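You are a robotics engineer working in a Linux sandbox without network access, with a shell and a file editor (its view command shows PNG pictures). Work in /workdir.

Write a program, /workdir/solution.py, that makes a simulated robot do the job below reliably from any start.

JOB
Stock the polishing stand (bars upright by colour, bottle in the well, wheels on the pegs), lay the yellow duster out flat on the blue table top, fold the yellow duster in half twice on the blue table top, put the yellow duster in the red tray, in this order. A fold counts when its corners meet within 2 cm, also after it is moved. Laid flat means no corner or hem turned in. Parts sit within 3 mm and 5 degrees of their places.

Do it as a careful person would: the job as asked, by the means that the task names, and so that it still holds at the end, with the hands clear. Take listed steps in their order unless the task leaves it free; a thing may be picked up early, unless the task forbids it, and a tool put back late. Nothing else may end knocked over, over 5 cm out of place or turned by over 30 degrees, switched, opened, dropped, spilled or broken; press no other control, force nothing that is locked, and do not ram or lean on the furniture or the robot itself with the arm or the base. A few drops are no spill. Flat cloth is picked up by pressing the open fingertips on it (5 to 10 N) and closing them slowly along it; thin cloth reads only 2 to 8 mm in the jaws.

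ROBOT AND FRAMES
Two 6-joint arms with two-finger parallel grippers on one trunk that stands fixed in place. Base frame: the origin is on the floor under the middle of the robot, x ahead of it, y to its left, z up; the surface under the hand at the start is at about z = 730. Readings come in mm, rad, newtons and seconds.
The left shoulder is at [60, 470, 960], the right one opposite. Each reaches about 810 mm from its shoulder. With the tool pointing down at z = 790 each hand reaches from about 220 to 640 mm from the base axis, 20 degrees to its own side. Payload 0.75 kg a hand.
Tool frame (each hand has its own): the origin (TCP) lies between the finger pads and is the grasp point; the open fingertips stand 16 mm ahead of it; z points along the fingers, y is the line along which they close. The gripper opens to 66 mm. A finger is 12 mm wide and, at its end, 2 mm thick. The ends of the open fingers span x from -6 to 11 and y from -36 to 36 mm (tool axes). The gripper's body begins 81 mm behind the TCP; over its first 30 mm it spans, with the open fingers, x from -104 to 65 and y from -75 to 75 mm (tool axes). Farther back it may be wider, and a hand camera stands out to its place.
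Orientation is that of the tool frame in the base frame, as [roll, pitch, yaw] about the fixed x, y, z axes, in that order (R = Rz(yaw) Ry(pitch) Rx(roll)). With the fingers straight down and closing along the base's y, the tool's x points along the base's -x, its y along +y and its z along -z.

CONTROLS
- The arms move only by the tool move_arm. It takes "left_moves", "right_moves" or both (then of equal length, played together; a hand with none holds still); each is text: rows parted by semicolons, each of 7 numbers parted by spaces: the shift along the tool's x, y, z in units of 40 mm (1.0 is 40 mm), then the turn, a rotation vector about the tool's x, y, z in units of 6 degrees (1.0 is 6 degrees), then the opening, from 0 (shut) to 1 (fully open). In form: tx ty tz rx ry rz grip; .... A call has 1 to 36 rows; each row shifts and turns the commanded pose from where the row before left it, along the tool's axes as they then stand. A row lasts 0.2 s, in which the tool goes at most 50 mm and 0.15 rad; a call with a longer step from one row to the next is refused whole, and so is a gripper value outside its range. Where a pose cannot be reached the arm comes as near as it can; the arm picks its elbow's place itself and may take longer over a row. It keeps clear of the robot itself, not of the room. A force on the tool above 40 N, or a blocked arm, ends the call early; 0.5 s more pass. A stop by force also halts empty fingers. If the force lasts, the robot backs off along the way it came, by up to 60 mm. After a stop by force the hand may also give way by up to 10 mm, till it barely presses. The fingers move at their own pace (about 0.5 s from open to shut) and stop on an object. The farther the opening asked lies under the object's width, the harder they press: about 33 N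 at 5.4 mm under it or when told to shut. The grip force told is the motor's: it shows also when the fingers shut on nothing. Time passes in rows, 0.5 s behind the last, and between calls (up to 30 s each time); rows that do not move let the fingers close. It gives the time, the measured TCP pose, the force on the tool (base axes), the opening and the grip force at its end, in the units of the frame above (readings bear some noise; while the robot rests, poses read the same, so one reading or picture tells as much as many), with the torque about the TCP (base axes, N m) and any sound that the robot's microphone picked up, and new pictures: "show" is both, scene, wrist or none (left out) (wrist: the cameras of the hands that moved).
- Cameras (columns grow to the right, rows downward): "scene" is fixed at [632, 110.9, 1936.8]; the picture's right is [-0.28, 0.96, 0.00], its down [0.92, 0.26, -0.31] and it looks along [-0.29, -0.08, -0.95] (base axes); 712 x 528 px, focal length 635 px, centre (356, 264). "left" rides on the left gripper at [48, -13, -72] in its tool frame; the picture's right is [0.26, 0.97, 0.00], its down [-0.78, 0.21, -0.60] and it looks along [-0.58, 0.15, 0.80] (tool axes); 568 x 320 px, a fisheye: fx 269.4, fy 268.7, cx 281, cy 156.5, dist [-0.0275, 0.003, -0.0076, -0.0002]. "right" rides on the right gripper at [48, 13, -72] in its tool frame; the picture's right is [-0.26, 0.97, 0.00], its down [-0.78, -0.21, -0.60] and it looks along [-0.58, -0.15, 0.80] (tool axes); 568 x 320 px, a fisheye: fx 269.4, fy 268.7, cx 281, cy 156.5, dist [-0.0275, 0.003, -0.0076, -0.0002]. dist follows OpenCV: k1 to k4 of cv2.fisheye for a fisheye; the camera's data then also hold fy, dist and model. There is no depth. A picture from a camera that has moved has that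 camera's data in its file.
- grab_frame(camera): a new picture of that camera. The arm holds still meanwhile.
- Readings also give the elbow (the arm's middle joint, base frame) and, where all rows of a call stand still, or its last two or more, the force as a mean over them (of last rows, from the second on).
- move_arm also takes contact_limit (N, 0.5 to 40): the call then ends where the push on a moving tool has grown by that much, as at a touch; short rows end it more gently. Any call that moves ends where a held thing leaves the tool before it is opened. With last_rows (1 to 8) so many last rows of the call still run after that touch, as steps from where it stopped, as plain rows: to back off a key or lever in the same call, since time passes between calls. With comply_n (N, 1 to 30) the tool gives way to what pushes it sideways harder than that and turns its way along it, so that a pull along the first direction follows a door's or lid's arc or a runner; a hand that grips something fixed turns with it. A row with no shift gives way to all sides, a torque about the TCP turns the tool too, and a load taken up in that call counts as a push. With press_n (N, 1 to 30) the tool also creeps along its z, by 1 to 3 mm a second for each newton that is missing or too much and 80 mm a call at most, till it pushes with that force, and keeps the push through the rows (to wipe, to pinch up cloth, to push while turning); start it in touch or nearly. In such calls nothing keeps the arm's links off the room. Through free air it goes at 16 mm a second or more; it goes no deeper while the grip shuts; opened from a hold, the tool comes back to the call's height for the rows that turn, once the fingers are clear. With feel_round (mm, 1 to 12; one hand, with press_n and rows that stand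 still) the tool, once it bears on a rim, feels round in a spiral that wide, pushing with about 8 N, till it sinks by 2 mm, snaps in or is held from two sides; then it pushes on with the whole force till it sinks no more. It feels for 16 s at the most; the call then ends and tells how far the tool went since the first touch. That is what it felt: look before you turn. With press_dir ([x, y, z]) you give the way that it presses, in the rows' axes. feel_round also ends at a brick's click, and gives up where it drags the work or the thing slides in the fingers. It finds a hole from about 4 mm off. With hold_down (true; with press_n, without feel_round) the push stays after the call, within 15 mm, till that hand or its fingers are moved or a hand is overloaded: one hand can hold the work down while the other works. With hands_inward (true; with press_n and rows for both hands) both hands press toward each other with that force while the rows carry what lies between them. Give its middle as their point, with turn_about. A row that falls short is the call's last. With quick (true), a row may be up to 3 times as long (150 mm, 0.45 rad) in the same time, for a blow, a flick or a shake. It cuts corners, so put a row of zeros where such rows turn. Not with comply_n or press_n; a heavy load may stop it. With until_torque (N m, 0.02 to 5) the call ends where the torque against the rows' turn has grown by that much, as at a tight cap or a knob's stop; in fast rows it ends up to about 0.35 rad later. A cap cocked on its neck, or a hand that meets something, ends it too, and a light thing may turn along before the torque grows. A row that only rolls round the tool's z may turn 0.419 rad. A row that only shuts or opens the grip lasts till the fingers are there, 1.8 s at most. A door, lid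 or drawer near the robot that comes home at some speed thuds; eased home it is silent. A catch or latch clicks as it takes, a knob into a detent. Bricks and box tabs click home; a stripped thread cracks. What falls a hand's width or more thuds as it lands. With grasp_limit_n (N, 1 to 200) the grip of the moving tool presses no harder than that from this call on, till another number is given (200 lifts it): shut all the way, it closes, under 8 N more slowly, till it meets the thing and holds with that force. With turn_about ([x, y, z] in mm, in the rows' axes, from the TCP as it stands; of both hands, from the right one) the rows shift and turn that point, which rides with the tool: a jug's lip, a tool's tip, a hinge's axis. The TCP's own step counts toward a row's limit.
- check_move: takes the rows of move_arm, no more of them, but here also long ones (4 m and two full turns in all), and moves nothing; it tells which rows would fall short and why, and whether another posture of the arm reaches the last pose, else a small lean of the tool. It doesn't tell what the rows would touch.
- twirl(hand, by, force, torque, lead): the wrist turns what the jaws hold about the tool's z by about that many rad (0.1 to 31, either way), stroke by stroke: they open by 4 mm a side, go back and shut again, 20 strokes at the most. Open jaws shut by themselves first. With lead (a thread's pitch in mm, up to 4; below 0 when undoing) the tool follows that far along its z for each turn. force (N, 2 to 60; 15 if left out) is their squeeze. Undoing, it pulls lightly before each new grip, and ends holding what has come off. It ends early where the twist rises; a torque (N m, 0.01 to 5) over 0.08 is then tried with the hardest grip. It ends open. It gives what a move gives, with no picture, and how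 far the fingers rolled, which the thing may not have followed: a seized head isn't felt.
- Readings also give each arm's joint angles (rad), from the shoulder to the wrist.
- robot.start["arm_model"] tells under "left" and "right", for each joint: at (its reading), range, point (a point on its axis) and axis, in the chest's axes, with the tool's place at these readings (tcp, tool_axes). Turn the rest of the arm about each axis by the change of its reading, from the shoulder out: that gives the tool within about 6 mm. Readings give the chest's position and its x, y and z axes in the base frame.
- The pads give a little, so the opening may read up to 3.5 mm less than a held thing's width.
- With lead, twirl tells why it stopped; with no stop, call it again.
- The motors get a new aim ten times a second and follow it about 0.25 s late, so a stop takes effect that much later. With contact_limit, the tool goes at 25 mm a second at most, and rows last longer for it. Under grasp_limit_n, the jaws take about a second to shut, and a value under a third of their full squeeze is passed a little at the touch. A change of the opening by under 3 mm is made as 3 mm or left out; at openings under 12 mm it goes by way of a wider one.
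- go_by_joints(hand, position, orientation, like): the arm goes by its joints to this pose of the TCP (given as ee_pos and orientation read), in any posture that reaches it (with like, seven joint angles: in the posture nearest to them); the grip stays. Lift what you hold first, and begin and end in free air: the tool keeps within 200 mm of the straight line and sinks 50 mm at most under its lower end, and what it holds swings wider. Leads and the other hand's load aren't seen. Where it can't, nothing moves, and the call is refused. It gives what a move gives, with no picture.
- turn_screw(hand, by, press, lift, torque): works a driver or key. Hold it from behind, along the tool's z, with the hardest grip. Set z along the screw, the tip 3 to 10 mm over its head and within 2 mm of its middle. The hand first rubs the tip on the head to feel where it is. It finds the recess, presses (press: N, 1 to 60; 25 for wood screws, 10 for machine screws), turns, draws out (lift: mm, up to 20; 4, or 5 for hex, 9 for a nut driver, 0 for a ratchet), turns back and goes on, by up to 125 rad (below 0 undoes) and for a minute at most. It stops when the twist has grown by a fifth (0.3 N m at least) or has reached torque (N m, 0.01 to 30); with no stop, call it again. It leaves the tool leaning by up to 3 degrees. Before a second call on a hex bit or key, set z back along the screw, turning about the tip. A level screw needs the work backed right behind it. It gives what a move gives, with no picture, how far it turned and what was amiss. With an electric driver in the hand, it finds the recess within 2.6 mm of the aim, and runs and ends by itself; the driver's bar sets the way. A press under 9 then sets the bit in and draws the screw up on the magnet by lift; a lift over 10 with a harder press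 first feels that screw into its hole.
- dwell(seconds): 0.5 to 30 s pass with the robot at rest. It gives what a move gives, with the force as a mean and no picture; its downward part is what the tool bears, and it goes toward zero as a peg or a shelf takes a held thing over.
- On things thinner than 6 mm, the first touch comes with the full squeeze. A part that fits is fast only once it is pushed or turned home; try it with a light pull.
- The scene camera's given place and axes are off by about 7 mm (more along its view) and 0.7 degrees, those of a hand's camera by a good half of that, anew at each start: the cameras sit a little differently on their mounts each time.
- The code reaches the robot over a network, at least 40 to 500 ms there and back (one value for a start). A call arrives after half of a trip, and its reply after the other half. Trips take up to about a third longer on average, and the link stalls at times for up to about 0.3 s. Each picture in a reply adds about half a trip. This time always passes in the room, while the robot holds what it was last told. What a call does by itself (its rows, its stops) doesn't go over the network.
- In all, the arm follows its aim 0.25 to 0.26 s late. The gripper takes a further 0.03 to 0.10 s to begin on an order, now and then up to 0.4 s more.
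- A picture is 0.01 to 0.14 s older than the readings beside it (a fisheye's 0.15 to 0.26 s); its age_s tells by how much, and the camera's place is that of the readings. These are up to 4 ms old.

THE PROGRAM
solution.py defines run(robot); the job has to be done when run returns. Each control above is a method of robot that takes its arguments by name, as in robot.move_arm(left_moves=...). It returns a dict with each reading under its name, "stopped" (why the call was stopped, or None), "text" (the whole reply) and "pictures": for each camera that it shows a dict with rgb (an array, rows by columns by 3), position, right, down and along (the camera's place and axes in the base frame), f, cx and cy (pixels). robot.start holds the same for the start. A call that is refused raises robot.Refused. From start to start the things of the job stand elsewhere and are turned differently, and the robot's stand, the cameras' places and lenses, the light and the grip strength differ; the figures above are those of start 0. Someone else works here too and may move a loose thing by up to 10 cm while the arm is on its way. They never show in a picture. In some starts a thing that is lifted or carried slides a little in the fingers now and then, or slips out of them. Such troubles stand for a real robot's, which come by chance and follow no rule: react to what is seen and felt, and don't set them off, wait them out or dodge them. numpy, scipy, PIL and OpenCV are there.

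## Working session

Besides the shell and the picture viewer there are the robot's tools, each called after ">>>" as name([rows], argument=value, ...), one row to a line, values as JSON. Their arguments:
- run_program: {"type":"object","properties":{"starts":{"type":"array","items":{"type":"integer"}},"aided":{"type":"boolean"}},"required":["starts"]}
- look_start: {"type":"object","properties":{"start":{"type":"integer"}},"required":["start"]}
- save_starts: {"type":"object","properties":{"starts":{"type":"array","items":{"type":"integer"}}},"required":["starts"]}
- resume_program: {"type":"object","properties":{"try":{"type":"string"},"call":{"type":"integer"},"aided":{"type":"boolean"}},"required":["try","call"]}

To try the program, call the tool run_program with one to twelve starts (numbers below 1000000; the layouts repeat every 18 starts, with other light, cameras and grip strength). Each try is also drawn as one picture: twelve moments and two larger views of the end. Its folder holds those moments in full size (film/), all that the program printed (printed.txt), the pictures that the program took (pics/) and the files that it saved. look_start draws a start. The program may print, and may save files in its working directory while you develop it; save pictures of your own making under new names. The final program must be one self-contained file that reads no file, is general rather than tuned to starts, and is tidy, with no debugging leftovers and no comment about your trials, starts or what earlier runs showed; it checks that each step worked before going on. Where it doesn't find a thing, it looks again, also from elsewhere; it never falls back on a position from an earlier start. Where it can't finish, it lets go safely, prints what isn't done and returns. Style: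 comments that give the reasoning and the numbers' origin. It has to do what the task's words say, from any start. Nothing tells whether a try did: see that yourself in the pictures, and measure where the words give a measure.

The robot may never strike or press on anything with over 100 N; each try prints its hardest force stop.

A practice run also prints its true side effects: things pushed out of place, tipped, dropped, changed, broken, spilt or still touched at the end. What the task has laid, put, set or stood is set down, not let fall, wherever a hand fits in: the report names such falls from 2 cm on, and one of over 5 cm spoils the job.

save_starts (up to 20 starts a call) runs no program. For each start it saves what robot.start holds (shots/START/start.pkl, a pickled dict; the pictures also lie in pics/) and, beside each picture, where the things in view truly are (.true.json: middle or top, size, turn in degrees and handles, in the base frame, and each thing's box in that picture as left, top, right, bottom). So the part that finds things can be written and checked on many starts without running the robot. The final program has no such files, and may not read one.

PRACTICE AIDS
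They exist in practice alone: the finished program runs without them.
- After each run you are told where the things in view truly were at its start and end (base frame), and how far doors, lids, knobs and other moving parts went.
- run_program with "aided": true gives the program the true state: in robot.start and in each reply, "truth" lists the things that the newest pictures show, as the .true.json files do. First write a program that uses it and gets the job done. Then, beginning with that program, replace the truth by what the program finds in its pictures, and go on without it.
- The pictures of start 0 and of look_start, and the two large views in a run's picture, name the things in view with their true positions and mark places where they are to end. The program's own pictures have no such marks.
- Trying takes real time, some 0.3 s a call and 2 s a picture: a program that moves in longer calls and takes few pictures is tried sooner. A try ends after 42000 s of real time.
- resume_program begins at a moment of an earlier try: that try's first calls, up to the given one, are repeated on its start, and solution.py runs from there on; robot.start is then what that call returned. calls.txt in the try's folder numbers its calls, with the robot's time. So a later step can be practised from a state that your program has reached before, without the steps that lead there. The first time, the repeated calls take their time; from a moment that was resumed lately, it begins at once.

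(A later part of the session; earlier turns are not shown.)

View /workdir/v/a.png

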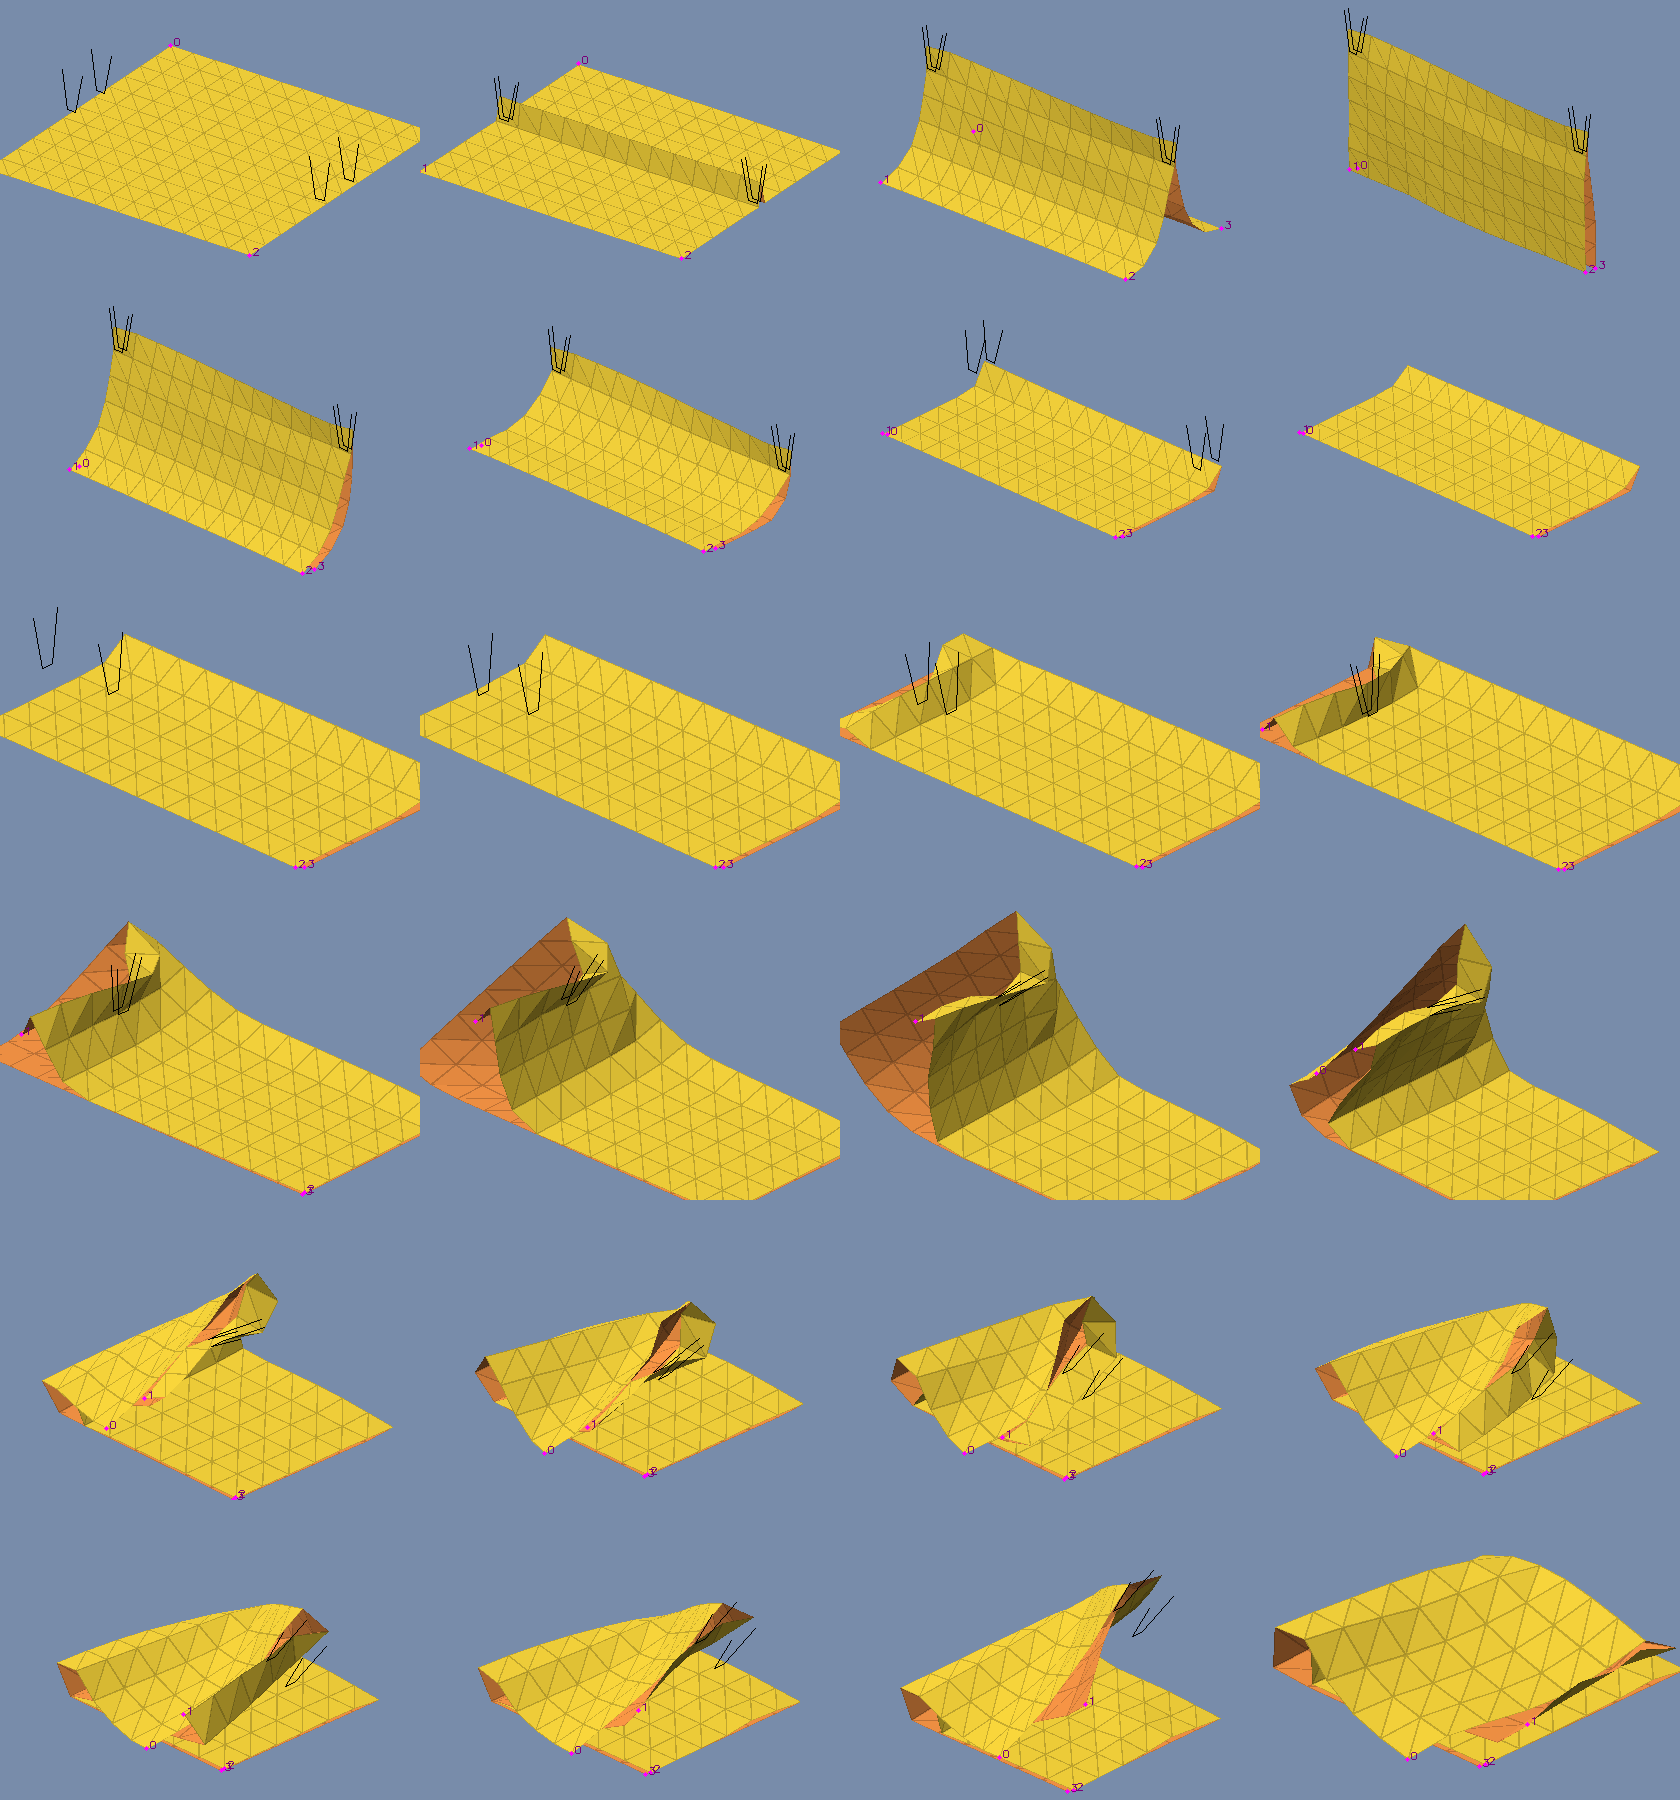

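```bash
cd /workdir && wc -l src/*
```

```text
   103 src/00_head.py
   218 src/10_arm.py
   219 src/20_vision.py
   296 src/30_world.py
   218 src/40_parts.py
    78 src/45_room.py
   365 src/50_stock.py
   232 src/55_cloth.py
   254 src/60_hands.py
   326 src/70_duster.py
   119 src/80_fold.py
    35 src/90_job.py
  2463 total
```

```bash
cd /workdir && cat src/80_fold.py src/90_job.py
```

```text
# ---------------------------------------------------------------- folding, and the tray

HALF = SIDE / 2
SPINE_SPAN = 46.0                       # a pinch this wide bends the duster sharply where the first fold is to be
OUTSIDE = 7.0                           # a finger that is to catch an edge sets down so far from it, for the camera's error
SKEW = -8 * DEG                         # laid so turned, the strip has its right end within the left hand's reach


class Folder(Spreader):

    def fold_across(self, cloth):
        """The first fold. Both hands lift the duster by its middle line, so that the halves hang down evenly
        and no corner is bent in the jaws. Then they draw it back onto the table, with the hems trailing."""
        middle, ahead, _ = cloth.frame()
        corners = cloth.quad()
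        right, left = (corners[np.argsort(side * corners @ left_of(ahead))[:2]].mean(0) for side in (1, -1))
        across = unit(left - right)
        centre, width = cloth.chord((left + right) / 2, across, 24)
        pair = self.best_pair(*(self.pinch_options(arm, centre + side * (width / 2 - 8) * across, across, (0,), SPINE_SPAN)
                                for arm, side in zip(self.arms, (1, -1))))
        if not pair:
            self.slide(cloth, -angle_of(ahead), self.bed - (5, 8))
            raise Lost
        # A little tension, and the slack that the duster lay with, keep the fold straight between the hands.
        apart = self.pinch_both(*pair[1:], SPINE_SPAN, together=True) + 4 + np.clip(0.7 * (SIDE - width), 0, 6)
        # At both ends of the strip there has to be room for a finger: beside the stand, and beside the tray's rim.
        end = np.array([PLATFORM_X + 110, np.clip(100, self.lane[0] + HALF + 37, self.lane[1] - HALF - 29)])
        hang, way = HALF - SPINE_SPAN / 2 + 3, rot_z(SKEW)[:2, 0]
        # The hems touch down at once and are swept 60 mm along the table, so that they can't turn under.
        # Then the hands come down on the arc on which a chain that drags on the table is just taut.
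        start = end + (hang + 60) * way
        lay = [(hang + 48, hang + 2), (hang, 0.86 * hang), (0.72 * hang, 0.72 * hang), (0.45 * hang, 0.56 * hang),
               (0.2 * hang, 0.32 * hang), (3, 22), (0, 9)]
        self.carry_both([at(middle, 0.6 * hang), at(middle, hang + 25), at(start, hang + 25)], apart, 15, yaw=SKEW)
        self.carry_both([at(end + step * way, height) for step, height in lay], apart, 14, yaw=SKEW)
        self.let_go(*self.arms)

    def straddle(self, arm, edge, inward, thickness, span=60.0):
        """Take all the layers at an edge: one finger pins them, while the other comes from outside and
        pushes them up into a ridge. A pinch from above would get the top layer only."""
        level = self.pinch_pose(arm, edge + (span / 2 - OUTSIDE) * inward, left_of(inward), span=span)
        if level is None:
            raise Lost
        # The inner finger stands on the pressed layers, and the outer one has to graze the table all the same.
        pin = at(edge + (span - OUTSIDE) * inward, thickness)
        pose = self.pinning(pin, level.R, -inward, span, thickness)
        self.touch(arm, pose, span, PRESS)
        pin, widths = pin + arm.pose.p - pose.p, closing(span, 5)
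        self.stroke(arm, [self.pinning(pin, level.R, -inward, max(width, 6), thickness) for width in widths], widths, PRESS)
        note("pinched", arm.name, pin - (0, 0, 730), tips(arm) - pin, arm.width)
        self.check_hold(arm)

    def fold_along(self, cloth):
        """The second fold: the left hand brings the strip's right end onto its left end."""
        arm, (middle, ahead, size) = self.left, cloth.frame()
        (edge, out), (end, way) = (cloth.end(side * left_of(ahead), size[0], middle, 90) for side in (-1, 1))
        self.straddle(arm, cloth.nearest(edge - 5 * ahead), -out, 2.4)
        # That may have drawn the strip along. The distance to its free end tells how much of it is in the jaws.
        end = end - 5 * ahead + self.duster(2 * LAYER).beyond(end, way) * way
        start, heading = tips(arm)[:2], heading_of(arm.pose)
        tab = SIDE - (end - start) @ way
        run, free = end - tab * way - start, HALF - tab
        # The hand tips over forward, so that the loose corners fall ahead of it and aren't bent back on the strip.
        # It gives up its lean for that, which would straighten the wrist. On a higher arc the resting half would be dragged.
        lean, side = np.arcsin(arm.pose.R[:2, 2] @ rot_z(heading)[:2, 0]), -np.sign(cross(rot_z(heading)[:2, 0], way))
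        arc = [(0.06, 29, 9), (0.25, 0.78 * free, 36), (0.45, 0.95 * free, 60), (0.6, 0.9 * free, 60), (0.78, 0.67 * free, 60),
               (0.95, 38, 47), (1, 18, 35)]
        rows = paced([(*tips(arm), 0), *((*at(start + part * run, height), 1.5 * pitch) for part, height, pitch in arc)], 13)[1:]
        leans = np.interp(np.arange(len(rows)), (0, 8), (lean, np.clip(lean, -5 * DEG, 5 * DEG)))
        note("tab", tab, run, lean / DEG)
        self.bear({arm: [tips_at(row[:3], heading, lean, side * row[3] / 1.5 * DEG) for row, lean in zip(rows, leans)]})
        # The lower finger stays while the jaws open. Then the upper one combs the end forward.
        upper, widths = arm.pose.R[:, 1] * np.sign(arm.pose.R[2, 1]), np.array([13.0, 22.0])
        self.play({arm: [arm.pose.moved(upper * width / 2) for width in widths]}, {arm: widths})
        self.go(arm, arm.pose.moved(np.r_[30 * way, 6]), arm.pose.moved(np.r_[50 * way, 25]), speed=10)
        self.go(arm, hovering(arm.pose, FLIGHT), speed=15)

    def into_tray(self, cloth):
        """Take the packet by its open end, where the jaws keep the corners together, and draw it into the tray."""
        arm, (middle, ahead, size) = self.left, cloth.frame()
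        edge, out = cloth.end(left_of(ahead), size[0], middle, 60)
        self.straddle(arm, cloth.nearest(edge), -out, 4.0)
        way, start = self.tray.R[:2, 1], tips(arm)[:2]
        end = self.tray.p[:2] + (10 + (start - middle) @ out) * way
        # Hung up, the layers would shift on each other. So the packet slides over the rim.
        self.carry(arm, [at(start, 45), at(start + 30 * out, 65), at(end - 50 * way, 60), at(end - 10 * way, 35), at(end, 20)],
                   heading_of(arm.pose) + angle_of(way) - angle_of(out), 12)
        # The ridge in the jaws has shifted them too. That goes back if one finger pins them while the other lets it down.
        self.press(arm, PRESS, 10)
        pin, level, widths = tips(arm) - np.r_[arm.width / 2 * way, 0], arm.pose.R, np.linspace(13, 53, 8)
        self.stroke(arm, [self.pinning(pin, level, way, width, 0.0) for width in widths], widths, PRESS)
        self.go(arm, hovering(arm.pose, FLIGHT), speed=15)

    def in_tray(self, cloth):
        return np.abs(self.tray.inv()(np.c_[cloth.outline, np.zeros(len(cloth.outline))])[:, :2]).max() < TRAY_HALF

    def fold_and_stow(self, cloth):
        """Take the flat duster through both folds and into the tray. False if it has to be spread anew."""
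        # Each step with the height at which the outline then lies, and the test that it has to pass.
        steps = [(self.fold_across, 2 * LAYER, lambda cloth: cloth.folded(SIDE)),
                 (self.fold_along, 3 * LAYER, lambda cloth: cloth.folded(HALF)),
                 (self.into_tray, 3 * LAYER + TRAY_FLOOR, lambda cloth: cloth.folded(HALF) and self.in_tray(cloth))]
        as_before = lambda cloth: cloth.flat(BLUNT + 4)
        for step, height, worked in steps:
            for _ in range(4):
                try:
                    step(cloth)
                except Lost:
                    note("LOST", step.__name__, [l.split(", in ")[1] for l in traceback.format_exc().split("\n") if ", in " in l][1:])
                    pass
                self.release()
                cloth = self.duster(height)
                report(self, step.__name__, cloth, worked(cloth))  # dbg
                if worked(cloth) or not as_before(cloth):
                    break
            if not worked(cloth):
                return False
            as_before = worked
        return True
# ---------------------------------------------------------------- the job

def see_to_stand(world):
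    """Stock the stand. Returns what isn't done."""
    try:
        world.stock()
    except Failed as reason:
        world.park()
        return [str(reason)]
    return []


def see_to_duster(world):
    """Spread, fold and stow the duster, anew if a fold comes out untidy. Returns what isn't done."""
    try:
        while not world.fold_and_stow(world.spread()):
            pass
    except (Failed, Lost):
        return ["the duster is not folded twice and in the tray"]
    return []


def run(robot):
    world = Folder(robot)
    try:
        world.calibrate()
        if not any(world.find_tray(world.look()) for _ in range(3)):
            raise Failed("the tray was not found")
        see_to_stand(world)
        # The duster has been swung about beside the stand, so that is checked once more in the end.
        undone = see_to_duster(world) + see_to_stand(world)
    except (Failed, robot.Refused) as reason:
        undone = ["the job: %s" % reason]
    for words in undone:
        print("Not done:", words)
```

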